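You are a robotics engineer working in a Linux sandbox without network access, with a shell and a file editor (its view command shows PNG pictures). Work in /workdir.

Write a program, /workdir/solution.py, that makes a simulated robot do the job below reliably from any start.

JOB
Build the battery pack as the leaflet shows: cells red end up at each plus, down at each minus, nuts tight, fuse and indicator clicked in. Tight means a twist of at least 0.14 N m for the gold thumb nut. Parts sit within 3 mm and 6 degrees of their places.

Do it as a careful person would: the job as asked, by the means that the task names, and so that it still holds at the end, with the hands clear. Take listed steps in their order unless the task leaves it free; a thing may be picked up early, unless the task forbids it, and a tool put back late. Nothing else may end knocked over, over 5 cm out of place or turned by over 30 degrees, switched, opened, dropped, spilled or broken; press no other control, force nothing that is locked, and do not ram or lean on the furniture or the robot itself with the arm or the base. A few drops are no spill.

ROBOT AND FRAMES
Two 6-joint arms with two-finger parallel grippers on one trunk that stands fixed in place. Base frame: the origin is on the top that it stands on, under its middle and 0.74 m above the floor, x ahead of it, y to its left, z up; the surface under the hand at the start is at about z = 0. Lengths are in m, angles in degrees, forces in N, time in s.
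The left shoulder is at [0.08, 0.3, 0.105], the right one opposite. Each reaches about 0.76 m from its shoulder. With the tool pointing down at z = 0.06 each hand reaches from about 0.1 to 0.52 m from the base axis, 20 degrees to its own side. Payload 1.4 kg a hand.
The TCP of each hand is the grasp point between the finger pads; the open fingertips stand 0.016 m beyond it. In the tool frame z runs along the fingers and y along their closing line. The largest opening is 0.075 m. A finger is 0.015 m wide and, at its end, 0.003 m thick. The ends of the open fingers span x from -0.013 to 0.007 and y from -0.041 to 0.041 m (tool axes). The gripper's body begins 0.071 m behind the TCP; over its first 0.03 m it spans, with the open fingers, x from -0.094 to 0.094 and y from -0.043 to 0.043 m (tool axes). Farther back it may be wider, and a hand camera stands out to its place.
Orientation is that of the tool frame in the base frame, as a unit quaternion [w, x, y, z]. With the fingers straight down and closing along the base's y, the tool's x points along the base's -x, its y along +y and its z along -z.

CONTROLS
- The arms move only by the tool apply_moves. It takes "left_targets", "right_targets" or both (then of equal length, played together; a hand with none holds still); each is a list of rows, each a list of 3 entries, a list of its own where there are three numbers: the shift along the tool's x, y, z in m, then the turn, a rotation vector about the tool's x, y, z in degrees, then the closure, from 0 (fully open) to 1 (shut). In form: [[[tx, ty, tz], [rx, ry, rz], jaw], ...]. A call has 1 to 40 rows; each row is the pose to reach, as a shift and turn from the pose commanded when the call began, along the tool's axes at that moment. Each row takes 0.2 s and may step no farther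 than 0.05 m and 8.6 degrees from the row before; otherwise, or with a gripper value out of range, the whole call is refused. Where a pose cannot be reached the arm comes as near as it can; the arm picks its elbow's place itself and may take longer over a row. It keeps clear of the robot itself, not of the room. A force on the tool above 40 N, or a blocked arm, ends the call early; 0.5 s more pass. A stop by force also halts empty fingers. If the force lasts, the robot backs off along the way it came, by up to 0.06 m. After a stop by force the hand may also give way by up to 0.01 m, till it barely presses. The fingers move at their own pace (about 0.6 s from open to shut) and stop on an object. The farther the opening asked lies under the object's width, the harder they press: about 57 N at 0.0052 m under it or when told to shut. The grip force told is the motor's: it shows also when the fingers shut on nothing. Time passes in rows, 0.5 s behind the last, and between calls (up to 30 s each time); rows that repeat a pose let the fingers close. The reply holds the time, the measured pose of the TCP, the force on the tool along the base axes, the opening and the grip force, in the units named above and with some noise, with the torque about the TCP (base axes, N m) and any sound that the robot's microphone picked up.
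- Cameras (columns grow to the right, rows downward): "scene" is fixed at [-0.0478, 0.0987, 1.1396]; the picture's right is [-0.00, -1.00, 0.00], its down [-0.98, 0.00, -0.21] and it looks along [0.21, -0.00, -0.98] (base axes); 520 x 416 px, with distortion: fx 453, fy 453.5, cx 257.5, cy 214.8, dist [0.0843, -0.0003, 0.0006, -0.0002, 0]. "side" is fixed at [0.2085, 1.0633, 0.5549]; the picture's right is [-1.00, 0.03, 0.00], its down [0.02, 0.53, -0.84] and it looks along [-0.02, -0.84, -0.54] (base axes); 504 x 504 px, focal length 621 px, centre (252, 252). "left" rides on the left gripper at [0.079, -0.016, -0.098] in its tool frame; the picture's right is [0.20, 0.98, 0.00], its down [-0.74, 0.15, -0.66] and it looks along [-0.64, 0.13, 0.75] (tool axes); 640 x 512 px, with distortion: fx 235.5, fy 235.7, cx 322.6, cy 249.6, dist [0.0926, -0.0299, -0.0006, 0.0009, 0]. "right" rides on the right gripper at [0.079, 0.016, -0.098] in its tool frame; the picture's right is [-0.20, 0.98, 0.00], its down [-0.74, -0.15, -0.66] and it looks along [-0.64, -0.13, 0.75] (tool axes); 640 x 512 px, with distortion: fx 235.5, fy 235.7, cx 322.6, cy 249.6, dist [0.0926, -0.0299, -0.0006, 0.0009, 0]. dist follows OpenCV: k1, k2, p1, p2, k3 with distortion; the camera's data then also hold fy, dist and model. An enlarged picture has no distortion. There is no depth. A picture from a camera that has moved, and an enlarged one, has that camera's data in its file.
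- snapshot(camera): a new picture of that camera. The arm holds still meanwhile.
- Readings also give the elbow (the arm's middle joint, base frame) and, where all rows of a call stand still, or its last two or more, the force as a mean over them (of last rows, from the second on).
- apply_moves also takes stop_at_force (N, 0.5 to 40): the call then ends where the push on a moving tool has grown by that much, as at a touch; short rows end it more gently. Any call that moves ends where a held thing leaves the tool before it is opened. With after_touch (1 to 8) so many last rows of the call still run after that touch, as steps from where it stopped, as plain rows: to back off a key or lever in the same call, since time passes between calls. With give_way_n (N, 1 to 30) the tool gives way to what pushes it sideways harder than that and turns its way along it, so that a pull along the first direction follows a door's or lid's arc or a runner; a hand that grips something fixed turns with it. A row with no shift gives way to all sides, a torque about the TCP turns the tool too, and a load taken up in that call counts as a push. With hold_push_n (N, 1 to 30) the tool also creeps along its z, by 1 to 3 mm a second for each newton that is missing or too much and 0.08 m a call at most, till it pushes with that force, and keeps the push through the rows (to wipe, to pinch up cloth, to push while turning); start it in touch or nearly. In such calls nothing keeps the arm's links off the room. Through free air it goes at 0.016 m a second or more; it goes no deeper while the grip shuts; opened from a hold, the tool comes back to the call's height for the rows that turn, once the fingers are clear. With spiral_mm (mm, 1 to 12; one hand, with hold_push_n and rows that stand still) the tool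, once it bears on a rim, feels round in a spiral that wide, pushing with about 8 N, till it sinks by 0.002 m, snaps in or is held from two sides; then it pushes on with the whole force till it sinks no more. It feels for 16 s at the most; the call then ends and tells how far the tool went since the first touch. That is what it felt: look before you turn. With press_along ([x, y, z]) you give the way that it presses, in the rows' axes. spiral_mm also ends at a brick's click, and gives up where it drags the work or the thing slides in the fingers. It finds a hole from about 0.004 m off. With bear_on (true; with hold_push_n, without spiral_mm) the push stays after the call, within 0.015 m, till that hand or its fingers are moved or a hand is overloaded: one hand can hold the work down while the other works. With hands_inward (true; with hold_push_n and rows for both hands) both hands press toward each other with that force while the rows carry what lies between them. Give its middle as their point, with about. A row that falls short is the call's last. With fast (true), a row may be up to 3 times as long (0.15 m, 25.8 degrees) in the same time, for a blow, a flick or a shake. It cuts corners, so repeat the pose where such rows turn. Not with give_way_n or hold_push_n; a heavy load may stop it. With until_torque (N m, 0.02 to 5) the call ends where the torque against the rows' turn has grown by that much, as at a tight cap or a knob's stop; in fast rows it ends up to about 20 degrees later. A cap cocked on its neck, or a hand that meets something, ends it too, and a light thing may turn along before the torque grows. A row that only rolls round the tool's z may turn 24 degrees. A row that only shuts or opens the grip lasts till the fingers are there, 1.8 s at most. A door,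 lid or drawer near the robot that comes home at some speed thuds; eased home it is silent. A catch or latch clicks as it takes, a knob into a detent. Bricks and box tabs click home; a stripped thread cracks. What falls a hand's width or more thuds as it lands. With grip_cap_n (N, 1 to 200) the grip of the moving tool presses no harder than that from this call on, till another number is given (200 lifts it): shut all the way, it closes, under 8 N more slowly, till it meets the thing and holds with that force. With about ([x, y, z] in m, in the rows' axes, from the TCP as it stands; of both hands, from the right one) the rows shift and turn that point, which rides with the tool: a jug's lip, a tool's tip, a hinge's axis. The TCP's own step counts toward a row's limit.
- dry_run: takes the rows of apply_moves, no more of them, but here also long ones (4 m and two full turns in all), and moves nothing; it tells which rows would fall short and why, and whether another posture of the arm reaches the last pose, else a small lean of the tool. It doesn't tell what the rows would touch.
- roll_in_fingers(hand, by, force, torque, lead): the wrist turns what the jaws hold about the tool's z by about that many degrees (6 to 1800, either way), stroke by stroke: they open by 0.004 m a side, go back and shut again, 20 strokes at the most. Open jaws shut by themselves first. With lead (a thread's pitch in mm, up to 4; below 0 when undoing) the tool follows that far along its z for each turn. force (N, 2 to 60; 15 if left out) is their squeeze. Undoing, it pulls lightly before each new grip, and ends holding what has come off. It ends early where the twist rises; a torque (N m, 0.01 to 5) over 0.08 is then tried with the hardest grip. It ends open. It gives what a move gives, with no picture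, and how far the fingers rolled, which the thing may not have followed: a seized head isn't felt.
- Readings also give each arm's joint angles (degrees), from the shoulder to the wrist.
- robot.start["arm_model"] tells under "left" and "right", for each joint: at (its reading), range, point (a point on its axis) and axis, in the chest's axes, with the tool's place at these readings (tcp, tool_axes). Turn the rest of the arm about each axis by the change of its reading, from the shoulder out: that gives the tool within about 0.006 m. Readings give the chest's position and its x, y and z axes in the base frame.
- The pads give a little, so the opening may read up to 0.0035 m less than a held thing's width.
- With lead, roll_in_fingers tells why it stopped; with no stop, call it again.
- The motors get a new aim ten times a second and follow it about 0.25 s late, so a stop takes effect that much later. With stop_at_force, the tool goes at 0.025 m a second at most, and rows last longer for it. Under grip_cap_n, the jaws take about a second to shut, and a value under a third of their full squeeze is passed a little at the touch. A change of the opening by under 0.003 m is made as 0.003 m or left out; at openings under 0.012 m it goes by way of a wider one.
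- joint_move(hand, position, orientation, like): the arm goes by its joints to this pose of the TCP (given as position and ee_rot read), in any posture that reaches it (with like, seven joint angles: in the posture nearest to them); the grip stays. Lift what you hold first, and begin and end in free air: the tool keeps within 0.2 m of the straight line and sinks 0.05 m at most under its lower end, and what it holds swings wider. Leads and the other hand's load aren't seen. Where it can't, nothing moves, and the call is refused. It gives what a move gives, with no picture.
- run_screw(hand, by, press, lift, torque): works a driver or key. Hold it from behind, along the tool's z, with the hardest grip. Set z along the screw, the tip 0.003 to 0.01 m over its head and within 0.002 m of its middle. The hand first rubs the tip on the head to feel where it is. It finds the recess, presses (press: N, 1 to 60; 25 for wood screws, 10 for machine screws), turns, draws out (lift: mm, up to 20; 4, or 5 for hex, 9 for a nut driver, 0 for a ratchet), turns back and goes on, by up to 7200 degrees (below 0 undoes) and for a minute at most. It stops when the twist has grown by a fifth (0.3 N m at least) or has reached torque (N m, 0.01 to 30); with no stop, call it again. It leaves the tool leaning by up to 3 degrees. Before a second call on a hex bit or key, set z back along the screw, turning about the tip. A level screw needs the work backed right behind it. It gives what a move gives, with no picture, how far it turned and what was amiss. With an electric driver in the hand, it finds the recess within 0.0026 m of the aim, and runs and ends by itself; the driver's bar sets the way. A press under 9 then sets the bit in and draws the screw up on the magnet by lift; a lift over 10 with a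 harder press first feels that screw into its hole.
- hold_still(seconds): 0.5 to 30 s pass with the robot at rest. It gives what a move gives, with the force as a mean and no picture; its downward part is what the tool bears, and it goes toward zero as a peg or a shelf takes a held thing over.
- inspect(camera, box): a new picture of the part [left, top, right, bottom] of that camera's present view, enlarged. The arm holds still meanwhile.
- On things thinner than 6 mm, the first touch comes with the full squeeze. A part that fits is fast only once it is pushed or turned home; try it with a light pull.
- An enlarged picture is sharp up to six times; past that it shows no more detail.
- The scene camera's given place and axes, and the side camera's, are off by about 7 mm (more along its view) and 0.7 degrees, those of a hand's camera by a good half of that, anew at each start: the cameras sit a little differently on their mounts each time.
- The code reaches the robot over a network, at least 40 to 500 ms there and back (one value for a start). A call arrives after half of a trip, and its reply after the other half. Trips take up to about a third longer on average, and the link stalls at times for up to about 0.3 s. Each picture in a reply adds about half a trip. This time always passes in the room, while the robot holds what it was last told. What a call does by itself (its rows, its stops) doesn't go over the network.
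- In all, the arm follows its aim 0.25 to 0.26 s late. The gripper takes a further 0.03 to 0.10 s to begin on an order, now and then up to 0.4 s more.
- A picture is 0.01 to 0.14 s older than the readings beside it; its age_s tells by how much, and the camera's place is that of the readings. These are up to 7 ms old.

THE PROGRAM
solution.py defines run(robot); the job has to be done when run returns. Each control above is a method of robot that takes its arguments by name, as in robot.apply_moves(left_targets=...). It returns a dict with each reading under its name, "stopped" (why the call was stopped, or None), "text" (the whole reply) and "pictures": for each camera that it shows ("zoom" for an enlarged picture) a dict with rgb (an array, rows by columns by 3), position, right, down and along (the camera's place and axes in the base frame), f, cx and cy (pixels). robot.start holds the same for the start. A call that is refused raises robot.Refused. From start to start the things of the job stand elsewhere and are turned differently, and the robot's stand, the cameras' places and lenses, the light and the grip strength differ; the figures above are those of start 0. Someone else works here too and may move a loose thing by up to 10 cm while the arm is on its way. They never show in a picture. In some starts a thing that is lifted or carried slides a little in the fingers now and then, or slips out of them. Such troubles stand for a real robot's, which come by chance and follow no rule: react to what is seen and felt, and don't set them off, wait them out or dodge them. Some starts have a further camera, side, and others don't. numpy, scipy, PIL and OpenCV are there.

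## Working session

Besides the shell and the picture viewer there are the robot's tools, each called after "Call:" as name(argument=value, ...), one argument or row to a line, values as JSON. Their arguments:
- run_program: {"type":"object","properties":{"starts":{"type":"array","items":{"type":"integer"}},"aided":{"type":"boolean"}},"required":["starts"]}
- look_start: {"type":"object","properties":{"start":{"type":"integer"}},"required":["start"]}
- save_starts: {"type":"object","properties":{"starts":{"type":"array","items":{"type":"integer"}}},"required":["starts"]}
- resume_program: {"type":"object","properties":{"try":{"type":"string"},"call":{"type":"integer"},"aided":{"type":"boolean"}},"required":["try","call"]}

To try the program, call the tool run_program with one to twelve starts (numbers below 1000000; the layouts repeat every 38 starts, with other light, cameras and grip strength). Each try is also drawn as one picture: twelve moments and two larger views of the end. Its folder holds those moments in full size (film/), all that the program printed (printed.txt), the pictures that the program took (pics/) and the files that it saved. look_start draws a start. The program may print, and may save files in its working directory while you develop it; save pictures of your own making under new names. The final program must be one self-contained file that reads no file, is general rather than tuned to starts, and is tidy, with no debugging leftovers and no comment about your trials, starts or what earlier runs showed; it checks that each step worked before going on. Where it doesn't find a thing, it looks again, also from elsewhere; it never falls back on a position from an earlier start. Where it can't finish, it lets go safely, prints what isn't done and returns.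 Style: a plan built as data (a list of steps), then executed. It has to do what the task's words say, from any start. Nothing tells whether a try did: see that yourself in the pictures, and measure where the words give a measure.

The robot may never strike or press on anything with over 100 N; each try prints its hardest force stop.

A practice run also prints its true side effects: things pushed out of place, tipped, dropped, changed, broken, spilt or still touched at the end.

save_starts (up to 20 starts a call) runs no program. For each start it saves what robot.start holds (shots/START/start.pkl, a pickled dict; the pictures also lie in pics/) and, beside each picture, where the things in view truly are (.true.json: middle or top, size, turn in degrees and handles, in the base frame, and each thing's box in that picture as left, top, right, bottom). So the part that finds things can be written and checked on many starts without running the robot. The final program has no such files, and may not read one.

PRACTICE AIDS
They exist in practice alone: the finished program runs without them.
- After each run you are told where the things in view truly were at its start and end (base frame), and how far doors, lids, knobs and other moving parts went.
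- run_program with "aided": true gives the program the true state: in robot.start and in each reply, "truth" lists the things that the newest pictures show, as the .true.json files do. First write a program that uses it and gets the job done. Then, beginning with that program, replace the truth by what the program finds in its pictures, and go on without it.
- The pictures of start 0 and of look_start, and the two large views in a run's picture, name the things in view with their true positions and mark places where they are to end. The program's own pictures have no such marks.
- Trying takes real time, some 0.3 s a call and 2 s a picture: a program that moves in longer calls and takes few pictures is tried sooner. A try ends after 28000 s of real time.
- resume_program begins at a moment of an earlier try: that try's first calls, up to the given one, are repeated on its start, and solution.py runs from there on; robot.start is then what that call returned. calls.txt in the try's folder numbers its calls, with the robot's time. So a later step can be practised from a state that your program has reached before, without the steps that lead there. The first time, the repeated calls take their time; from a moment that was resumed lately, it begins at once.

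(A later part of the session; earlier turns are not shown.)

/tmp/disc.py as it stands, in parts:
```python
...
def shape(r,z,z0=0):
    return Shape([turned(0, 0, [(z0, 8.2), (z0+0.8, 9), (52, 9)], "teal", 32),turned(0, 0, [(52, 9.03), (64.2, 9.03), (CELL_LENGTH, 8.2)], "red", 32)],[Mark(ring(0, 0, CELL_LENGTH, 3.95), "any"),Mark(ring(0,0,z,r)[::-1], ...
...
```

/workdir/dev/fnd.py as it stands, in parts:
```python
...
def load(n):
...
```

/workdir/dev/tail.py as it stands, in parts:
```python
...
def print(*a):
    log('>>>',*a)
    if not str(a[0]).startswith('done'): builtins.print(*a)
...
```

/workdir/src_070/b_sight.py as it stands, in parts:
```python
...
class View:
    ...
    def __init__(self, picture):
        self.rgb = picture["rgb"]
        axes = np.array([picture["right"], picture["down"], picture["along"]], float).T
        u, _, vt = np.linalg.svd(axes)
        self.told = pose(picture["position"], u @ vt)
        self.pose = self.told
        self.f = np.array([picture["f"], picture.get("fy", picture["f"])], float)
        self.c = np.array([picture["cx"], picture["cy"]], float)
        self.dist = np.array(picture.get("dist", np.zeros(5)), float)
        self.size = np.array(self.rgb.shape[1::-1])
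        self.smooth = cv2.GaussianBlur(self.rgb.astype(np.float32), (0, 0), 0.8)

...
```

Call:
run_program(
  starts=[257,229,231,232,234,235,236,238,241,242,245,247],
)

```text
start 257: the program ran to its end; ended at 2286 s after 1815 calls; force stops 0; side effects: none; picture: runs/070_start257/film.png
truly, at the start (base frame, m): pack base middle [0.268, 0.016, 0.046], turned 102.0 degrees; lithium cell middle [0.324, -0.141, 0.037], turned -90.0 degrees; lithium cell middle [0.324, -0.193, 0.037], turned -90.0 degrees; lithium cell middle [0.324, -0.245, 0.037], turned -90.0 degrees; lithium cell middle [0.378, -0.141, 0.037], turned -90.0 degrees; lithium cell middle [0.378, -0.193, 0.037], turned -90.0 degrees; lithium cell middle [0.29, -0.351, 0.033], turned -131.0 degrees; spacer frame middle [0.268, 0.247, 0.02], turned -99.0 degrees; contact bridge middle [0.338, 0.237, 0.021], turned -99.0 degrees; gold thumb nut middle [0.244, -0.199, 0.007], turned -37.0 degrees; gold thumb nut middle [0.238, -0.282, 0.007], turned -94.0 degrees; plug-in fuse middle [0.103, 0.155, 0.005], turned 118.0 degrees; charge indicator middle [0.185, 0.069, 0.008], turned 79.0 degrees; frame rest middle [0.303, 0.242, 0.008], turned -99.0 degrees; cell block middle [0.351, -0.193, 0.008], turned -90.0 degrees; fuse holder middle [0.205, 0.225, 0.005], turned -90.0 degrees
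truly, at the end (base frame, m): pack base middle [0.257, 0.011, 0.046], turned 94.0 degrees; lithium cell middle [0.261, -0.046, 0.041], turned 20.0 degrees; lithium cell middle [0.254, 0.045, 0.04], turned -71.0 degrees; lithium cell middle [0.253, 0.068, 0.04], turned -133.0 degrees; lithium cell middle [0.258, 0.0, 0.041], turned -70.0 degrees; lithium cell middle [0.256, 0.022, 0.041], turned -73.0 degrees; lithium cell middle [0.259, -0.024, 0.041], turned -120.0 degrees; spacer frame middle [0.257, 0.011, 0.052], turned -86.0 degrees; contact bridge middle [0.256, 0.011, 0.078], turned 94.0 degrees; gold thumb nut middle [0.262, -0.071, 0.09], turned -14.0 degrees; gold thumb nut middle [0.251, 0.093, 0.089], turned 18.0 degrees; plug-in fuse middle [0.259, -0.025, 0.088], turned -86.0 degrees; charge indicator middle [0.254, 0.041, 0.087], turned 93.0 degrees; keypad board middle [0.24, -0.635, 0.027], turned -90.0 degrees; fuse holder middle [0.205, 0.225, 0.005], turned -90.0 degrees; plate rest middle [0.28, -0.635, 0.009], turned -90.0 degrees
done: cell red end up at plus 1
done: cell red end up at plus 2
done: cell red end up at plus 3
done: cell red end down at minus 1
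done: cell red end down at minus 2
done: cell red end down at minus 3
done: spacer over the cells
done: bridge on the cells
done: nut 1 on its stud
done: nut 2 on its stud
done: both nuts tight
fuse clicked in: the fuse was moved to where it can be gripped
done: fuse clicked in
indicator clicked in: the indicator is not in its seat
not found: indicator
indicator clicked in: no indicator is to be found
indicator clicked in: the indicator has not clicked in
done: indicator clicked in

start 229: the program ran to its end; ended at 1660 s after 1411 calls; force stops 0; side effects: none; picture: runs/070_start229/film.png
truly, at the start (base frame, m): pack base middle [0.248, 0.064, 0.046], turned 57.0 degrees; lithium cell middle [0.314, -0.148, 0.033], turned -176.0 degrees; lithium cell middle [0.381, -0.167, 0.037], turned -111.0 degrees; lithium cell middle [0.363, -0.216, 0.037], turned -111.0 degrees; lithium cell middle [0.45, -0.138, 0.037], turned -111.0 degrees; lithium cell middle [0.432, -0.186, 0.037], turned -111.0 degrees; lithium cell middle [0.285, -0.35, 0.033], turned 144.0 degrees; spacer frame middle [0.338, 0.285, 0.02], turned -89.0 degrees; contact bridge middle [0.408, 0.287, 0.021], turned -89.0 degrees; gold thumb nut middle [0.153, -0.095, 0.007], turned -1.0 degrees; gold thumb nut middle [0.28, -0.238, 0.007], turned -159.0 degrees; plug-in fuse middle [0.259, 0.351, 0.015], turned -68.0 degrees; charge indicator middle [0.237, 0.219, 0.008], turned -108.0 degrees; frame rest middle [0.373, 0.286, 0.008], turned -89.0 degrees; cell block middle [0.406, -0.177, 0.008], turned -111.0 degrees; fuse holder middle [0.269, 0.327, 0.005], turned -68.0 degrees
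truly, at the end (base frame, m): pack base middle [0.251, 0.059, 0.046], turned 53.0 degrees; lithium cell middle [0.216, 0.013, 0.041], turned -154.0 degrees; lithium cell middle [0.273, 0.086, 0.04], turned -91.0 degrees; lithium cell middle [0.258, 0.067, 0.04], turned -122.0 degrees; lithium cell middle [0.231, 0.031, 0.04], turned 149.0 degrees; lithium cell middle [0.286, 0.104, 0.04], turned -122.0 degrees; lithium cell middle [0.245, 0.05, 0.04], turned -148.0 degrees; spacer frame middle [0.251, 0.059, 0.052], turned -127.0 degrees; contact bridge middle [0.251, 0.059, 0.078], turned 53.0 degrees; gold thumb nut middle [0.201, -0.006, 0.089], turned -5.0 degrees; gold thumb nut middle [0.301, 0.124, 0.089], turned -108.0 degrees; plug-in fuse middle [0.229, 0.03, 0.088], turned -127.0 degrees; charge indicator middle [0.269, 0.083, 0.087], turned 53.0 degrees; fuse holder middle [0.268, 0.327, 0.005], turned -67.0 degrees; keypad board middle [0.29, -0.585, 0.027], turned -90.0 degrees; plate rest middle [0.33, -0.585, 0.009], turned -90.0 degrees
done: cell red end up at plus 1
done: cell red end up at plus 2
done: cell red end up at plus 3
done: cell red end down at minus 1
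done: cell red end down at minus 2
done: cell red end down at minus 3
done: spacer over the cells
bridge on the cells: the left arm was stopped: stopped in row 3 (left hand): the held thing left the tool; the commanded pose is now the measured one
bridge on the cells: the left arm was stopped: stopped in row 6 (left hand): the held thing left the tool; the commanded pose is now the measured one
done: bridge on the cells
done: nut 1 on its stud
done: nut 2 on its stud
done: both nuts tight
fuse clicked in: the left arm was stopped: stopped in row 7 (left hand): the held thing left the tool; the commanded pose is now the measured one
fuse clicked in: the fuse is not where it was
done: fuse clicked in
done: indicator clicked in

start 231: the program ran to its end; ended at 1827 s after 1387 calls; force stops 0; side effects: none; picture: runs/070_start231/film.png
truly, at the start (base frame, m): pack base middle [0.301, 0.452, 0.046], turned -28.0 degrees; lithium cell middle [0.316, 0.317, 0.037], turned -79.0 degrees; lithium cell middle [0.327, 0.266, 0.037], turned -79.0 degrees; lithium cell middle [0.337, 0.215, 0.037], turned -79.0 degrees; lithium cell middle [0.369, 0.327, 0.037], turned -79.0 degrees; lithium cell middle [0.379, 0.276, 0.037], turned -79.0 degrees; lithium cell middle [0.39, 0.225, 0.037], turned -79.0 degrees; spacer frame middle [0.316, 0.742, 0.02], turned -84.0 degrees; contact bridge middle [0.386, 0.75, 0.021], turned -84.0 degrees; gold thumb nut middle [0.224, 0.33, 0.007], turned -104.0 degrees; gold thumb nut middle [0.226, 0.126, 0.007], turned 67.0 degrees; plug-in fuse middle [0.138, 0.683, 0.005], turned 108.0 degrees; charge indicator middle [0.1, 0.603, 0.008], turned -108.0 degrees; cell block middle [0.353, 0.271, 0.008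], turned -79.0 degrees; switch plate middle [0.37, -0.185, 0.021], turned -90.0 degrees; plate rest middle [0.33, -0.185, 0.009], turned -90.0 degrees
truly, at the end (base frame, m): pack base middle [0.299, 0.451, 0.046], turned -30.0 degrees; lithium cell middle [0.249, 0.48, 0.04], turned -65.0 degrees; lithium cell middle [0.329, 0.434, 0.04], turned -169.0 degrees; lithium cell middle [0.309, 0.445, 0.04], turned 154.0 degrees; lithium cell middle [0.289, 0.457, 0.04], turned -124.0 degrees; lithium cell middle [0.269, 0.468, 0.04], turned 64.0 degrees; lithium cell middle [0.349, 0.422, 0.04], turned -101.0 degrees; spacer frame middle [0.299, 0.451, 0.052], turned 150.0 degrees; contact bridge middle [0.299, 0.45, 0.078], turned -30.0 degrees; gold thumb nut middle [0.228, 0.492, 0.089], turned 141.0 degrees; gold thumb nut middle [0.369, 0.409, 0.089], turned 141.0 degrees; plug-in fuse middle [0.268, 0.468, 0.088], turned 150.0 degrees; charge indicator middle [0.325, 0.435, 0.087], turned -30.0 degrees; keypad case middle [0.33, -0.43, 0.011], turned -90.0 degrees; fuse holder middle [0.255, 0.675, 0.005], turned -90.0 degrees; cell block middle [0.353, 0.271, 0.008], turned -79.0 degrees
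done: cell red end up at plus 1
done: cell red end up at plus 2
done: cell red end up at plus 3
done: cell red end down at minus 1
done: cell red end down at minus 2
done: cell red end down at minus 3
done: spacer over the cells
done: bridge on the cells
done: nut 1 on its stud
done: nut 2 on its stud
done: both nuts tight
done: fuse clicked in
done: indicator clicked in

start 232: the program ran to its end; ended at 1707 s after 1266 calls; force stops 0; side effects: none; picture: runs/070_start232/film.png
truly, at the start (base frame, m): pack base middle [0.264, 0.012, 0.046], turned 93.0 degrees; lithium cell middle [0.353, -0.147, 0.037], turned -65.0 degrees; lithium cell middle [0.375, -0.194, 0.037], turned -65.0 degrees; lithium cell middle [0.397, -0.242, 0.037], turned -65.0 degrees; lithium cell middle [0.402, -0.125, 0.037], turned -65.0 degrees; lithium cell middle [0.424, -0.172, 0.037], turned -65.0 degrees; lithium cell middle [0.446, -0.219, 0.037], turned -65.0 degrees; spacer frame middle [0.382, 0.33, 0.02], turned -100.0 degrees; contact bridge middle [0.451, 0.318, 0.021], turned -100.0 degrees; gold thumb nut middle [0.186, 0.005, 0.007], turned 18.0 degrees; gold thumb nut middle [0.182, -0.107, 0.007], turned -96.0 degrees; plug-in fuse middle [0.234, 0.372, 0.005], turned 91.0 degrees; charge indicator middle [0.308, 0.294, 0.008], turned -123.0 degrees; frame rest middle [0.417, 0.324, 0.008], turned -100.0 degrees; cell block middle [0.4, -0.183, 0.008], turned -65.0 degrees; fuse holder middle [0.255, 0.275, 0.005], turned -90.0 degrees
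truly, at the end (base frame, m): pack base middle [0.265, 0.012, 0.046], turned 94.0 degrees; lithium cell middle [0.269, -0.045, 0.04], turned 42.0 degrees; lithium cell middle [0.263, 0.047, 0.041], turned -17.0 degrees; lithium cell middle [0.264, 0.023, 0.041], turned -96.0 degrees; lithium cell middle [0.266, 0.001, 0.041], turned -137.0 degrees; lithium cell middle [0.268, -0.022, 0.04], turned -141.0 degrees; lithium cell middle [0.261, 0.069, 0.041], turned -126.0 degrees; spacer frame middle [0.265, 0.012, 0.052], turned 94.0 degrees; contact bridge middle [0.265, 0.012, 0.078], turned 94.0 degrees; gold thumb nut middle [0.27, -0.07, 0.089], turned -109.0 degrees; gold thumb nut middle [0.26, 0.094, 0.09], turned 37.0 degrees; plug-in fuse middle [0.268, -0.024, 0.088], turned 94.0 degrees; charge indicator middle [0.264, 0.042, 0.087], turned 94.0 degrees; fuse holder middle [0.255, 0.275, 0.005], turned -90.0 degrees; keypad board middle [0.29, -0.585, 0.027], turned -90.0 degrees; plate rest middle [0.33, -0.585, 0.009], turned -90.0 degrees
done: cell red end up at plus 1
done: cell red end up at plus 2
done: cell red end up at plus 3
done: cell red end down at minus 1
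done: cell red end down at minus 2
done: cell red end down at minus 3
done: spacer over the cells
done: bridge on the cells
done: nut 1 on its stud
done: nut 2 on its stud
done: both nuts tight
done: fuse clicked in
done: indicator clicked in

start 234: the program ran to its end; ended at 2115 s after 1476 calls; force stops 0; side effects: none; picture: runs/070_start234/film.png
truly, at the start (base frame, m): pack base middle [0.33, -0.052, 0.046], turned -84.0 degrees; lithium cell middle [0.384, -0.262, 0.037], turned -82.0 degrees; lithium cell middle [0.391, -0.313, 0.037], turned -82.0 degrees; lithium cell middle [0.399, -0.365, 0.037], turned -82.0 degrees; lithium cell middle [0.437, -0.254, 0.037], turned -82.0 degrees; lithium cell middle [0.445, -0.305, 0.037], turned -82.0 degrees; lithium cell middle [0.296, -0.389, 0.033], turned -160.0 degrees; spacer frame middle [0.353, 0.261, 0.02], turned -122.0 degrees; contact bridge middle [0.413, 0.224, 0.021], turned -122.0 degrees; gold thumb nut middle [0.263, -0.2, 0.007], turned -103.0 degrees; gold thumb nut middle [0.13, -0.279, 0.007], turned -98.0 degrees; plug-in fuse middle [0.193, 0.186, 0.005], turned -175.0 degrees; charge indicator middle [0.132, 0.18, 0.008], turned 135.0 degrees; cell block middle [0.418, -0.309, 0.008], turned -82.0 degrees; frame rest middle [0.383, 0.242, 0.008], turned -122.0 degrees; fuse holder middle [0.255, 0.175, 0.005], turned -90.0 degrees
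truly, at the end (base frame, m): pack base middle [0.332, -0.052, 0.046], turned -85.0 degrees; lithium cell middle [0.331, -0.04, 0.041], turned -48.0 degrees; lithium cell middle [0.329, -0.017, 0.04], turned -109.0 degrees; lithium cell middle [0.338, -0.109, 0.04], turned -168.0 degrees; lithium cell middle [0.336, -0.086, 0.04], turned -28.0 degrees; lithium cell middle [0.333, -0.063, 0.04], turned -93.0 degrees; lithium cell middle [0.327, 0.006, 0.041], turned -48.0 degrees; spacer frame middle [0.333, -0.052, 0.052], turned 95.0 degrees; contact bridge middle [0.333, -0.052, 0.078], turned -85.0 degrees; gold thumb nut middle [0.324, 0.03, 0.089], turned 38.0 degrees; gold thumb nut middle [0.34, -0.133, 0.089], turned -86.0 degrees; plug-in fuse middle [0.329, -0.016, 0.088], turned -85.0 degrees; charge indicator middle [0.335, -0.082, 0.087], turned -85.0 degrees; blue plug middle [0.201, 0.629, 0.007], turned -90.0 degrees; fuse holder middle [0.255, 0.175, 0.005], turned -90.0 degrees; signal generator middle [0.325, 0.675, 0.048], turned -90.0 degrees
done: cell red end up at plus 1
done: cell red end up at plus 2
cell red end up at plus 3: the right arm was stopped: stopped in row 6 (right hand): the held thing left the tool; the commanded pose is now the measured one
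done: cell red end up at plus 3
done: cell red end down at minus 1
done: cell red end down at minus 2
done: cell red end down at minus 3
done: spacer over the cells
done: bridge on the cells
done: nut 1 on its stud
nut 2 on its stud: the nut was moved to where it can be gripped
done: nut 2 on its stud
done: both nuts tight
done: fuse clicked in
indicator clicked in: the left arm was stopped: stopped in row 4 (left hand): the held thing left the tool; the commanded pose is now the measured one
done: indicator clicked in

start 235: the program ran to its end; ended at 1448 s after 1203 calls; force stops 0; side effects: none; picture: runs/070_start235/film.png
truly, at the start (base frame, m): pack base middle [0.268, 0.024, 0.046], turned 3.0 degrees; lithium cell middle [0.355, -0.056, 0.037], turned -96.0 degrees; lithium cell middle [0.349, -0.107, 0.037], turned -96.0 degrees; lithium cell middle [0.344, -0.159, 0.037], turned -96.0 degrees; lithium cell middle [0.409, -0.062, 0.037], turned -96.0 degrees; lithium cell middle [0.403, -0.113, 0.037], turned -96.0 degrees; lithium cell middle [0.397, -0.165, 0.037], turned -96.0 degrees; spacer frame middle [0.266, 0.238, 0.02], turned -99.0 degrees; contact bridge middle [0.335, 0.226, 0.021], turned -99.0 degrees; gold thumb nut middle [0.202, -0.166, 0.007], turned 174.0 degrees; gold thumb nut middle [0.255, -0.172, 0.007], turned -100.0 degrees; plug-in fuse middle [0.154, 0.246, 0.005], turned 79.0 degrees; charge indicator middle [0.142, 0.108, 0.008], turned -84.0 degrees; frame rest middle [0.3, 0.232, 0.008], turned -99.0 degrees; cell block middle [0.376, -0.11, 0.008], turned -96.0 degrees; fuse holder middle [0.205, 0.225, 0.005], turned -90.0 degrees
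truly, at the end (base frame, m): pack base middle [0.267, 0.024, 0.046], turned 3.0 degrees; lithium cell middle [0.21, 0.022, 0.041], turned -123.0 degrees; lithium cell middle [0.256, 0.024, 0.041], turned -63.0 degrees; lithium cell middle [0.279, 0.025, 0.04], turned 83.0 degrees; lithium cell middle [0.302, 0.026, 0.04], turned -78.0 degrees; lithium cell middle [0.233, 0.023, 0.04], turned -127.0 degrees; lithium cell middle [0.325, 0.027, 0.04], turned 113.0 degrees; spacer frame middle [0.267, 0.024, 0.052], turned 3.0 degrees; contact bridge middle [0.267, 0.025, 0.078], turned 3.0 degrees; gold thumb nut middle [0.349, 0.028, 0.089], turned -3.0 degrees; gold thumb nut middle [0.185, 0.02, 0.089], turned -170.0 degrees; plug-in fuse middle [0.231, 0.023, 0.088], turned 3.0 degrees; charge indicator middle [0.297, 0.026, 0.087], turned 3.0 degrees; fuse holder middle [0.205, 0.225, 0.005], turned -90.0 degrees; keypad board middle [0.24, -0.635, 0.027], turned -90.0 degrees; plate rest middle [0.28, -0.635, 0.009], turned -90.0 degrees
done: cell red end up at plus 1
done: cell red end up at plus 2
done: cell red end up at plus 3
done: cell red end down at minus 1
done: cell red end down at minus 2
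done: cell red end down at minus 3
done: spacer over the cells
done: bridge on the cells
done: nut 1 on its stud
done: nut 2 on its stud
done: both nuts tight
done: fuse clicked in
done: indicator clicked in

start 236: the program ran to its end; ended at 1655 s after 1428 calls; force stops 0; side effects: none; picture: runs/070_start236/film.png
truly, at the start (base frame, m): pack base middle [0.355, -0.228, 0.046], turned -130.0 degrees; lithium cell middle [0.201, -0.367, 0.033], turned 69.0 degrees; lithium cell middle [0.338, -0.475, 0.037], turned -90.0 degrees; lithium cell middle [0.308, -0.592, 0.033], turned 93.0 degrees; lithium cell middle [0.297, -0.394, 0.033], turned 126.0 degrees; lithium cell middle [0.392, -0.475, 0.037], turned -90.0 degrees; lithium cell middle [0.491, -0.551, 0.033], turned -34.0 degrees; spacer frame middle [0.332, 0.026, 0.02], turned -88.0 degrees; contact bridge middle [0.402, 0.028, 0.021], turned -88.0 degrees; gold thumb nut middle [0.176, -0.44, 0.007], turned 128.0 degrees; gold thumb nut middle [0.123, -0.5, 0.007], turned -122.0 degrees; plug-in fuse middle [0.203, -0.075, 0.005], turned -23.0 degrees; charge indicator middle [0.122, -0.042, 0.008], turned 169.0 degrees; signal generator middle [0.325, 0.475, 0.048], turned -90.0 degrees; cell block middle [0.365, -0.475, 0.008], turned -90.0 degrees; blue plug middle [0.201, 0.429, 0.007], turned -90.0 degrees
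truly, at the end (base frame, m): pack base middle [0.355, -0.226, 0.046], turned -131.0 degrees; lithium cell middle [0.363, -0.218, 0.04], turned 42.0 degrees; lithium cell middle [0.348, -0.235, 0.04], turned 110.0 degrees; lithium cell middle [0.378, -0.2, 0.04], turned -103.0 degrees; lithium cell middle [0.393, -0.183, 0.041], turned 70.0 degrees; lithium cell middle [0.318, -0.27, 0.04], turned 94.0 degrees; lithium cell middle [0.333, -0.253, 0.04], turned -135.0 degrees; spacer frame middle [0.356, -0.227, 0.052], turned -131.0 degrees; contact bridge middle [0.356, -0.227, 0.078], turned -131.0 degrees; gold thumb nut middle [0.409, -0.164, 0.089], turned -177.0 degrees; gold thumb nut middle [0.302, -0.288, 0.089], turned -131.0 degrees; plug-in fuse middle [0.379, -0.199, 0.088], turned 49.0 degrees; charge indicator middle [0.336, -0.249, 0.087], turned -131.0 degrees; blue plug middle [0.201, 0.429, 0.007], turned -90.0 degrees; signal generator middle [0.325, 0.475, 0.048], turned -90.0 degrees; cell block middle [0.365, -0.475, 0.008], turned -90.0 degrees
cell red end up at plus 1: the cell is not where it was
cell red end up at plus 1: the cell is not where it was
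done: cell red end up at plus 1
done: cell red end up at plus 2
done: cell red end up at plus 3
done: cell red end down at minus 1
done: cell red end down at minus 2
done: cell red end down at minus 3
done: spacer over the cells
done: bridge on the cells
done: nut 1 on its stud
done: nut 2 on its stud
done: both nuts tight
done: fuse clicked in
done: indicator clicked in

start 238: the program ran to its end; ended at 1334 s after 1228 calls; force stops 0; side effects: none; picture: runs/070_start238/film.png
truly, at the start (base frame, m): pack base middle [0.272, 0.079, 0.046], turned -44.0 degrees; lithium cell middle [0.306, -0.103, 0.037], turned -84.0 degrees; lithium cell middle [0.312, -0.155, 0.037], turned -84.0 degrees; lithium cell middle [0.317, -0.206, 0.037], turned -84.0 degrees; lithium cell middle [0.36, -0.097, 0.037], turned -84.0 degrees; lithium cell middle [0.365, -0.149, 0.037], turned -84.0 degrees; lithium cell middle [0.26, -0.335, 0.033], turned 126.0 degrees; spacer frame middle [0.38, 0.282, 0.02], turned -85.0 degrees; contact bridge middle [0.45, 0.289, 0.021], turned -85.0 degrees; gold thumb nut middle [0.228, -0.103, 0.007], turned -95.0 degrees; gold thumb nut middle [0.104, -0.166, 0.007], turned 131.0 degrees; plug-in fuse middle [0.239, 0.391, 0.005], turned -35.0 degrees; charge indicator middle [0.248, 0.24, 0.011], turned 15.0 degrees; frame rest middle [0.415, 0.286, 0.008], turned -85.0 degrees; fuse holder middle [0.275, 0.24, 0.005], turned -95.0 degrees; cell block middle [0.338, -0.152, 0.008], turned -84.0 degrees
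truly, at the end (base frame, m): pack base middle [0.27, 0.079, 0.046], turned -44.0 degrees; lithium cell middle [0.229, 0.118, 0.04], turned -66.0 degrees; lithium cell middle [0.295, 0.055, 0.04], turned -51.0 degrees; lithium cell middle [0.312, 0.039, 0.04], turned -50.0 degrees; lithium cell middle [0.262, 0.087, 0.04], turned -112.0 degrees; lithium cell middle [0.245, 0.102, 0.04], turned -141.0 degrees; lithium cell middle [0.279, 0.07, 0.04], turned 24.0 degrees; spacer frame middle [0.27, 0.078, 0.052], turned -44.0 degrees; contact bridge middle [0.27, 0.079, 0.078], turned -44.0 degrees; gold thumb nut middle [0.211, 0.135, 0.089], turned -165.0 degrees; gold thumb nut middle [0.33, 0.022, 0.089], turned -78.0 degrees; plug-in fuse middle [0.244, 0.104, 0.088], turned -44.0 degrees; charge indicator middle [0.292, 0.058, 0.087], turned -43.0 degrees; keypad board middle [0.29, -0.585, 0.027], turned -90.0 degrees; fuse holder middle [0.275, 0.24, 0.005], turned -95.0 degrees; plate rest middle [0.33, -0.585, 0.009], turned -90.0 degrees
done: cell red end up at plus 1
cell red end up at plus 2: the cell lies a little elsewhere
done: cell red end up at plus 2
done: cell red end up at plus 3
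done: cell red end down at minus 1
done: cell red end down at minus 2
done: cell red end down at minus 3
done: spacer over the cells
done: bridge on the cells
done: nut 1 on its stud
done: nut 2 on its stud
done: both nuts tight
done: fuse clicked in
done: indicator clicked in

start 241: the program ran to its end; ended at 2016 s after 1525 calls; force stops 0; side effects: none; picture: runs/070_start241/film.png
truly, at the start (base frame, m): pack base middle [0.344, 0.052, 0.046], turned 121.0 degrees; lithium cell middle [0.362, -0.091, 0.037], turned -115.0 degrees; lithium cell middle [0.34, -0.138, 0.037], turned -115.0 degrees; lithium cell middle [0.318, -0.186, 0.037], turned -115.0 degrees; lithium cell middle [0.411, -0.114, 0.037], turned -115.0 degrees; lithium cell middle [0.389, -0.161, 0.037], turned -115.0 degrees; lithium cell middle [0.408, -0.285, 0.033], turned 51.0 degrees; spacer frame middle [0.377, 0.335, 0.02], turned -101.0 degrees; contact bridge middle [0.445, 0.322, 0.021], turned -101.0 degrees; gold thumb nut middle [0.186, -0.121, 0.007], turned 107.0 degrees; gold thumb nut middle [0.134, -0.168, 0.007], turned -103.0 degrees; plug-in fuse middle [0.194, 0.289, 0.005], turned 98.0 degrees; charge indicator middle [0.147, 0.205, 0.008], turned 139.0 degrees; frame rest middle [0.411, 0.328, 0.008], turned -101.0 degrees; fuse holder middle [0.255, 0.275, 0.005], turned -90.0 degrees; cell block middle [0.365, -0.15, 0.008], turned -115.0 degrees
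truly, at the end (base frame, m): pack base middle [0.348, 0.055, 0.046], turned 117.0 degrees; lithium cell middle [0.374, 0.003, 0.041], turned -117.0 degrees; lithium cell middle [0.332, 0.085, 0.04], turned -102.0 degrees; lithium cell middle [0.321, 0.106, 0.04], turned -82.0 degrees; lithium cell middle [0.353, 0.044, 0.041], turned -102.0 degrees; lithium cell middle [0.343, 0.065, 0.041], turned -52.0 degrees; lithium cell middle [0.364, 0.024, 0.041], turned 97.0 degrees; spacer frame middle [0.348, 0.055, 0.052], turned 117.0 degrees; contact bridge middle [0.347, 0.054, 0.078], turned 117.0 degrees; gold thumb nut middle [0.385, -0.018, 0.09], turned -61.0 degrees; gold thumb nut middle [0.31, 0.128, 0.089], turned 39.0 degrees; plug-in fuse middle [0.363, 0.023, 0.088], turned 117.0 degrees; charge indicator middle [0.333, 0.081, 0.087], turned 117.0 degrees; fuse holder middle [0.255, 0.275, 0.005], turned -90.0 degrees; keypad board middle [0.29, -0.585, 0.027], turned -90.0 degrees; plate rest middle [0.33, -0.585, 0.009], turned -90.0 degrees
done: cell red end up at plus 1
done: cell red end up at plus 2
done: cell red end up at plus 3
done: cell red end down at minus 1
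done: cell red end down at minus 2
done: cell red end down at minus 3
done: spacer over the cells
done: bridge on the cells
done: nut 1 on its stud
done: nut 2 on its stud
done: both nuts tight
done: fuse clicked in
done: indicator clicked in

start 242: the program ran to its end; ended at 1501 s after 1277 calls; force stops 0; side effects: none; picture: runs/070_start242/film.png
truly, at the start (base frame, m): pack base middle [0.363, 0.174, 0.046], turned -70.0 degrees; lithium cell middle [0.37, -0.026, 0.037], turned -89.0 degrees; lithium cell middle [0.371, -0.078, 0.037], turned -89.0 degrees; lithium cell middle [0.371, -0.13, 0.037], turned -89.0 degrees; lithium cell middle [0.424, -0.026, 0.037], turned -89.0 degrees; lithium cell middle [0.425, -0.078, 0.037], turned -89.0 degrees; lithium cell middle [0.425, -0.13, 0.037], turned -89.0 degrees; spacer frame middle [0.38, 0.432, 0.02], turned -84.0 degrees; contact bridge middle [0.449, 0.439, 0.021], turned -84.0 degrees; gold thumb nut middle [0.146, -0.008, 0.007], turned -56.0 degrees; gold thumb nut middle [0.212, -0.044, 0.007], turned 6.0 degrees; plug-in fuse middle [0.158, 0.327, 0.005], turned 143.0 degrees; charge indicator middle [0.186, 0.206, 0.008], turned -93.0 degrees; frame rest middle [0.415, 0.436, 0.008], turned -84.0 degrees; fuse holder middle [0.255, 0.375, 0.005], turned -90.0 degrees; switch plate middle [0.37, -0.485, 0.021], turned -90.0 degrees
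truly, at the end (base frame, m): pack base middle [0.363, 0.175, 0.046], turned -70.0 degrees; lithium cell middle [0.344, 0.229, 0.04], turned -99.0 degrees; lithium cell middle [0.375, 0.142, 0.04], turned -54.0 degrees; lithium cell middle [0.367, 0.164, 0.04], turned -87.0 degrees; lithium cell middle [0.359, 0.186, 0.04], turned -69.0 degrees; lithium cell middle [0.352, 0.207, 0.04], turned 168.0 degrees; lithium cell middle [0.383, 0.121, 0.04], turned 64.0 degrees; spacer frame middle [0.363, 0.175, 0.052], turned 110.0 degrees; contact bridge middle [0.364, 0.175, 0.078], turned -70.0 degrees; gold thumb nut middle [0.391, 0.098, 0.089], turned -138.0 degrees; gold thumb nut middle [0.335, 0.252, 0.089], turned -7.0 degrees; plug-in fuse middle [0.352, 0.209, 0.088], turned 110.0 degrees; charge indicator middle [0.374, 0.147, 0.087], turned -70.0 degrees; fuse holder middle [0.255, 0.375, 0.005], turned -90.0 degrees; keypad board middle [0.29, -0.485, 0.027], turned -90.0 degrees; plate rest middle [0.33, -0.485, 0.009], turned -90.0 degrees
done: cell red end up at plus 1
done: cell red end up at plus 2
done: cell red end up at plus 3
done: cell red end down at minus 1
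done: cell red end down at minus 2
done: cell red end down at minus 3
done: spacer over the cells
done: bridge on the cells
done: nut 1 on its stud
done: nut 2 on its stud
done: both nuts tight
done: fuse clicked in
done: indicator clicked in

start 245: the program ran to its end; ended at 1635 s after 1386 calls; force stops 0; side effects: none; picture: runs/070_start245/film.png
truly, at the start (base frame, m): pack base middle [0.368, 0.165, 0.046], turned -86.0 degrees; lithium cell middle [0.317, 0.013, 0.033], turned 9.0 degrees; lithium cell middle [0.388, -0.107, 0.037], turned -72.0 degrees; lithium cell middle [0.404, -0.157, 0.037], turned -72.0 degrees; lithium cell middle [0.424, -0.041, 0.037], turned -72.0 degrees; lithium cell middle [0.439, -0.091, 0.037], turned -72.0 degrees; lithium cell middle [0.455, -0.14, 0.037], turned -72.0 degrees; spacer frame middle [0.312, 0.405, 0.02], turned -96.0 degrees; contact bridge middle [0.382, 0.398, 0.021], turned -96.0 degrees; gold thumb nut middle [0.251, -0.013, 0.007], turned -86.0 degrees; gold thumb nut middle [0.174, 0.003, 0.007], turned 63.0 degrees; plug-in fuse middle [0.151, 0.376, 0.005], turned 40.0 degrees; charge indicator middle [0.287, 0.18, 0.008], turned 32.0 degrees; frame rest middle [0.347, 0.402, 0.008], turned -96.0 degrees; fuse holder middle [0.255, 0.375, 0.005], turned -90.0 degrees; switch plate middle [0.37, -0.485, 0.021], turned -90.0 degrees
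truly, at the end (base frame, m): pack base middle [0.363, 0.165, 0.046], turned -89.0 degrees; lithium cell middle [0.362, 0.223, 0.04], turned -80.0 degrees; lithium cell middle [0.362, 0.2, 0.04], turned -92.0 degrees; lithium cell middle [0.363, 0.108, 0.041], turned -122.0 degrees; lithium cell middle [0.363, 0.177, 0.041], turned 78.0 degrees; lithium cell middle [0.363, 0.131, 0.041], turned -57.0 degrees; lithium cell middle [0.363, 0.154, 0.041], turned -4.0 degrees; spacer frame middle [0.363, 0.165, 0.052], turned 90.0 degrees; contact bridge middle [0.362, 0.166, 0.078], turned -89.0 degrees; gold thumb nut middle [0.362, 0.247, 0.089], turned 171.0 degrees; gold thumb nut middle [0.364, 0.083, 0.09], turned 82.0 degrees; plug-in fuse middle [0.361, 0.202, 0.088], turned 91.0 degrees; charge indicator middle [0.362, 0.136, 0.087], turned -90.0 degrees; fuse holder middle [0.255, 0.375, 0.005], turned -90.0 degrees; keypad board middle [0.29, -0.485, 0.027], turned -90.0 degrees; plate rest middle [0.33, -0.485, 0.009], turned -90.0 degrees
done: cell red end up at plus 1
done: cell red end up at plus 2
done: cell red end up at plus 3
done: cell red end down at minus 1
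cell red end down at minus 2: the right arm was stopped: stopped in row 6 (right hand): the held thing left the tool; the commanded pose is now the measured one
done: cell red end down at minus 2
done: cell red end down at minus 3
done: spacer over the cells
done: bridge on the cells
done: nut 1 on its stud
done: nut 2 on its stud
done: both nuts tight
done: fuse clicked in
done: indicator clicked in

start 247: the program ran to its end; ended at 1608 s after 1329 calls; force stops 0; side effects: none; picture: runs/070_start247/film.png
truly, at the start (base frame, m): pack base middle [0.215, -0.005, 0.046], turned -87.0 degrees; lithium cell middle [0.231, -0.208, 0.037], turned -78.0 degrees; lithium cell middle [0.242, -0.259, 0.037], turned -78.0 degrees; lithium cell middle [0.253, -0.31, 0.037], turned -78.0 degrees; lithium cell middle [0.284, -0.197, 0.037], turned -78.0 degrees; lithium cell middle [0.295, -0.248, 0.037], turned -78.0 degrees; lithium cell middle [0.306, -0.299, 0.037], turned -78.0 degrees; spacer frame middle [0.263, 0.263, 0.02], turned -92.0 degrees; contact bridge middle [0.333, 0.261, 0.021], turned -92.0 degrees; gold thumb nut middle [0.078, -0.05, 0.007], turned -93.0 degrees; gold thumb nut middle [0.064, -0.175, 0.007], turned 36.0 degrees; plug-in fuse middle [0.074, 0.142, 0.015], turned -55.0 degrees; charge indicator middle [0.145, 0.217, 0.008], turned -99.0 degrees; frame rest middle [0.298, 0.262, 0.008], turned -92.0 degrees; cell block middle [0.268, -0.253, 0.008], turned -78.0 degrees; leaflet middle [0.562, -0.047, 0.133], turned -84.0 degrees
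truly, at the end (base frame, m): pack base middle [0.239, -0.001, 0.046], turned -77.0 degrees; lithium cell middle [0.226, 0.055, 0.04], turned -140.0 degrees; lithium cell middle [0.231, 0.033, 0.04], turned -134.0 degrees; lithium cell middle [0.241, -0.012, 0.04], turned -118.0 degrees; lithium cell middle [0.236, 0.011, 0.04], turned 40.0 degrees; lithium cell middle [0.246, -0.034, 0.04], turned -20.0 degrees; lithium cell middle [0.252, -0.056, 0.041], turned -148.0 degrees; spacer frame middle [0.239, -0.001, 0.052], turned -77.0 degrees; contact bridge middle [0.238, -0.001, 0.078], turned -77.0 degrees; gold thumb nut middle [0.22, 0.079, 0.089], turned 132.0 degrees; gold thumb nut middle [0.257, -0.08, 0.089], turned 84.0 degrees; plug-in fuse middle [0.23, 0.034, 0.088], turned -77.0 degrees; charge indicator middle [0.245, -0.03, 0.087], turned -77.0 degrees; cell block middle [0.268, -0.253, 0.008], turned -78.0 degrees; keypad board middle [0.24, -0.635, 0.027], turned -90.0 degrees; plate rest middle [0.28, -0.635, 0.009], turned -90.0 degrees
done: cell red end up at plus 1
done: cell red end up at plus 2
done: cell red end up at plus 3
done: cell red end down at minus 1
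done: cell red end down at minus 2
done: cell red end down at minus 3
done: spacer over the cells
done: bridge on the cells
done: nut 1 on its stud
nut 2 on its stud: the right arm was stopped: row 1 (row 1: the arm would meet the robot's body; short by 0.006 m and 1.0 degrees)
nut 2 on its stud: the right arm was stopped: row 1 (row 1: the arm would meet the robot's body; short by 0.003 m and 1.0 degrees)
nut 2 on its stud: the left arm was stopped: row 6 (row 6: the arm would meet the other arm; short by 0.003 m and 14.0 degrees)
nut 2 on its stud: the fingers shut to 0 mm on the nut
done: nut 2 on its stud
done: both nuts tight
done: fuse clicked in
indicator clicked in: the indicator has not clicked in
done: indicator clicked in
```

```bash
cd /workdir && cmp solution.py solution_070_clean.py && cmp solution.py runs/070_start247/solution.py && echo same; ls runs/070_start229/film runs/070_start229/pics | head -30; ls runs/070_start229/pics | wc -l; cat > /tmp/m.py <<'EOF'
import numpy as np
E={257:"0.257 0.011 94|0.261 -0.046;0.254 0.045;0.253 0.068;0.258 0.0;0.256 0.022;0.259 -0.024|0.257 0.011 -86|0.256 0.011 94|0.262 -0.071;0.251 0.093|0.259 -0.025 -86|0.254 0.041 93",
229:"0.251 0.059 53|0.216 0.013;0.273 0.086;0.258 0.067;0.231 0.031;0.286 0.104;0.245 0.05|0.251 0.059 -127|0.251 0.059 53|0.201 -0.006;0.301 0.124|0.229 0.03 -127|0.269 0.083 53",
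231:"0.299 0.451 -30|0.249 0.48;0.329 0.434;0.309 0.445;0.289 0.457;0.269 0.468;0.349 0.422|0.299 0.451 150|0.299 0.45 -30|0.228 0.492;0.369 0.409|0.268 0.468 150|0.325 0.435 -30",
232:"0.265 0.012 94|0.269 -0.045;0.263 0.047;0.264 0.023;0.266 0.001;0.268 -0.022;0.261 0.069|0.265 0.012 94|0.265 0.012 94|0.27 -0.07;0.26 0.094|0.268 -0.024 94|0.264 0.042 94",
234:"0.332 -0.052 -85|0.331 -0.04;0.329 -0.017;0.338 -0.109;0.336 -0.086;0.333 -0.063;0.327 0.006|0.333 -0.052 95|0.333 -0.052 -85|0.324 0.03;0.34 -0.133|0.329 -0.016 -85|0.335 -0.082 -85",
235:"0.267 0.024 3|0.21 0.022;0.256 0.024;0.279 0.025;0.302 0.026;0.233 0.023;0.325 0.027|0.267 0.024 3|0.267 0.025 3|0.349 0.028;0.185 0.02|0.231 0.023 3|0.297 0.026 3",
236:"0.355 -0.226 -131|0.363 -0.218;0.348 -0.235;0.378 -0.2;0.393 -0.183;0.318 -0.27;0.333 -0.253|0.356 -0.227 -131|0.356 -0.227 -131|0.409 -0.164;0.302 -0.288|0.379 -0.199 49|0.336 -0.249 -131",
238:"0.27 0.079 -44|0.229 0.118;0.295 0.055;0.312 0.039;0.262 0.087;0.245 0.102;0.279 0.07|0.27 0.078 -44|0.27 0.079 -44|0.211 0.135;0.33 0.022|0.244 0.104 -44|0.292 0.058 -43",
241:"0.348 0.055 117|0.374 0.003;0.332 0.085;0.321 0.106;0.353 0.044;0.343 0.065;0.364 0.024|0.348 0.055 117|0.347 0.054 117|0.385 -0.018;0.31 0.128|0.363 0.023 117|0.333 0.081 117",
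242:"0.363 0.175 -70|0.344 0.229;0.375 0.142;0.367 0.164;0.359 0.186;0.352 0.207;0.383 0.121|0.363 0.175 110|0.364 0.175 -70|0.391 0.098;0.335 0.252|0.352 0.209 110|0.374 0.147 -70",
245:"0.363 0.165 -89|0.362 0.223;0.362 0.2;0.363 0.108;0.363 0.177;0.363 0.131;0.363 0.154|0.363 0.165 90|0.362 0.166 -89|0.362 0.247;0.364 0.083|0.361 0.202 91|0.362 0.136 -90",
247:"0.239 -0.001 -77|0.226 0.055;0.231 0.033;0.241 -0.012;0.236 0.011;0.246 -0.034;0.252 -0.056|0.239 -0.001 -77|0.238 -0.001 -77|0.22 0.079;0.257 -0.08|0.23 0.034 -77|0.245 -0.03 -77"}
for s,t in E.items():
    g=[np.array([[float(v) for v in p.split()] for p in part.split(';')]) for part in t.split('|')]
    x,y,a=g[0][0]; u=np.array([np.cos(np.radians(a)),np.sin(np.radians(a))])
    want=[[-57.5,-34.5,-11.5,11.5,34.5,57.5],[0],[0],[-82,82],[-36],[30]]; d=[];ang=[]
    for P,w,per in zip(g[1:],want,(0,180,360,0,180,360)):
        d.append(max(min(np.linalg.norm((p[:2]-[x,y])*1000-k*u) for p in P) for k in w))
        if per: ang.append(abs((P[0,2]-a+per/2)%per-per/2))
    print(s,'worst mm %.1f'%max(d),'worst deg %.0f'%max(ang))
EOF
python3 /tmp/m.py
```

```text
same
runs/070_start229/film:
00_0s.png
01_65s.png
02_115s.png
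03_158s.png
04_249s.png
05_387s.png
06_604s.png
07_786s.png
08_969s.png
09_1135s.png
10_1398s.png
11_1660s.png

runs/070_start229/pics:
000_left.json
000_left.png
000_right.json
000_right.png
000_scene.json
000_scene.png
000_side.json
000_side.png
008_zoom.json
008_zoom.png
009_zoom.json
009_zoom.png
010_zoom.json
010_zoom.png
011_zoom.json
892
257 worst mm 1.0 worst deg 1
229 worst mm 1.4 worst deg 0
231 worst mm 1.4 worst deg 0
232 worst mm 1.1 worst deg 0
234 worst mm 1.1 worst deg 0
235 worst mm 1.1 worst deg 0
236 worst mm 1.4 worst deg 0
238 worst mm 1.2 worst deg 1
241 worst mm 1.6 worst deg 0
242 worst mm 1.3 worst deg 0
245 worst mm 1.8 worst deg 1
247 worst mm 1.0 worst deg 0
```

```bash
cd /workdir && cat > /tmp/p.py <<'EOF'
import cv2,glob,json,numpy as np,re
B={257:(.268,.016,102),229:(.248,.064,57),231:(.301,.452,-28),232:(.264,.012,93),234:(.33,-.052,-84),235:(.268,.024,3),236:(.355,-.228,-130),238:(.272,.079,-44),241:(.344,.052,121),242:(.363,.174,-70),245:(.368,.165,-86),247:(.215,-.005,-87)}
tiles=[]
for s,(x,y,a) in B.items():
    u=np.array([np.cos(np.radians(a)),np.sin(np.radians(a)),0]); v=np.array([-u[1],u[0],0])
    P=np.array([[x,y,0]+u*i+v*j+[0,0,z] for i in(-.09,.09) for j in(-.03,.03) for z in(0,.08)])
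    fs=sorted(glob.glob(f'runs/070_start{s}/pics/*.json'),key=lambda f:int(re.findall(r'/(\d+)_',f)[-1]))
    best=(-1,None)
    for f in fs[len(fs)//5:]:
        c=json.load(open(f)); R=np.array([c['right'],c['down'],c['along']]); L=(P-c['position'])@R.T
        if L[:,2].min()<.03 or c['position'][2]>.6: continue
        uv=L[:,:2]/L[:,2:]*c['f']+[c['cx'],c['cy']]
        if (uv<-20).any() or (uv>[660,532]).any(): continue
        im=cv2.imread(f[:-4]+'png'); h,sa,va=cv2.split(cv2.cvtColor(im,cv2.COLOR_BGR2HSV))
        m=np.zeros(h.shape,np.uint8); cv2.fillConvexPoly(m,cv2.convexHull(uv.astype(np.int32)),1)
        teal=((h>75)&(h<105)&(sa>90)&(va>35)&(m>0)).sum()/m.sum()
        side=(np.array(c['position'])-[x,y,0]); sc=teal*(1+.6*(side@v<0))*min(m.sum()/25000,1)
        if sc>best[0]: best=(sc,im,uv,f)
    _,im,uv,f=best; lo=np.maximum(uv.min(0)-10,0).astype(int); hi=(uv.max(0)+10).astype(int); im=im[lo[1]:hi[1],lo[0]:hi[0]]
    k=min(400/im.shape[1],330/im.shape[0]); im=cv2.resize(im,None,fx=k,fy=k); t=np.zeros((330,400,3),np.uint8); t[:im.shape[0],:im.shape[1]]=im[:330,:400]
    cv2.putText(t,f'{s} #{f.split("/")[-1][:-10]}',(4,16),0,.55,(0,255,255),2); tiles.append(t)
cv2.imwrite('/tmp/pol.png',np.vstack([np.hstack(tiles[i:i+4]) for i in (0,4,8)]))
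EOF
OMP_NUM_THREADS=1 python3 /tmp/p.py
```

```text
(no output)
```

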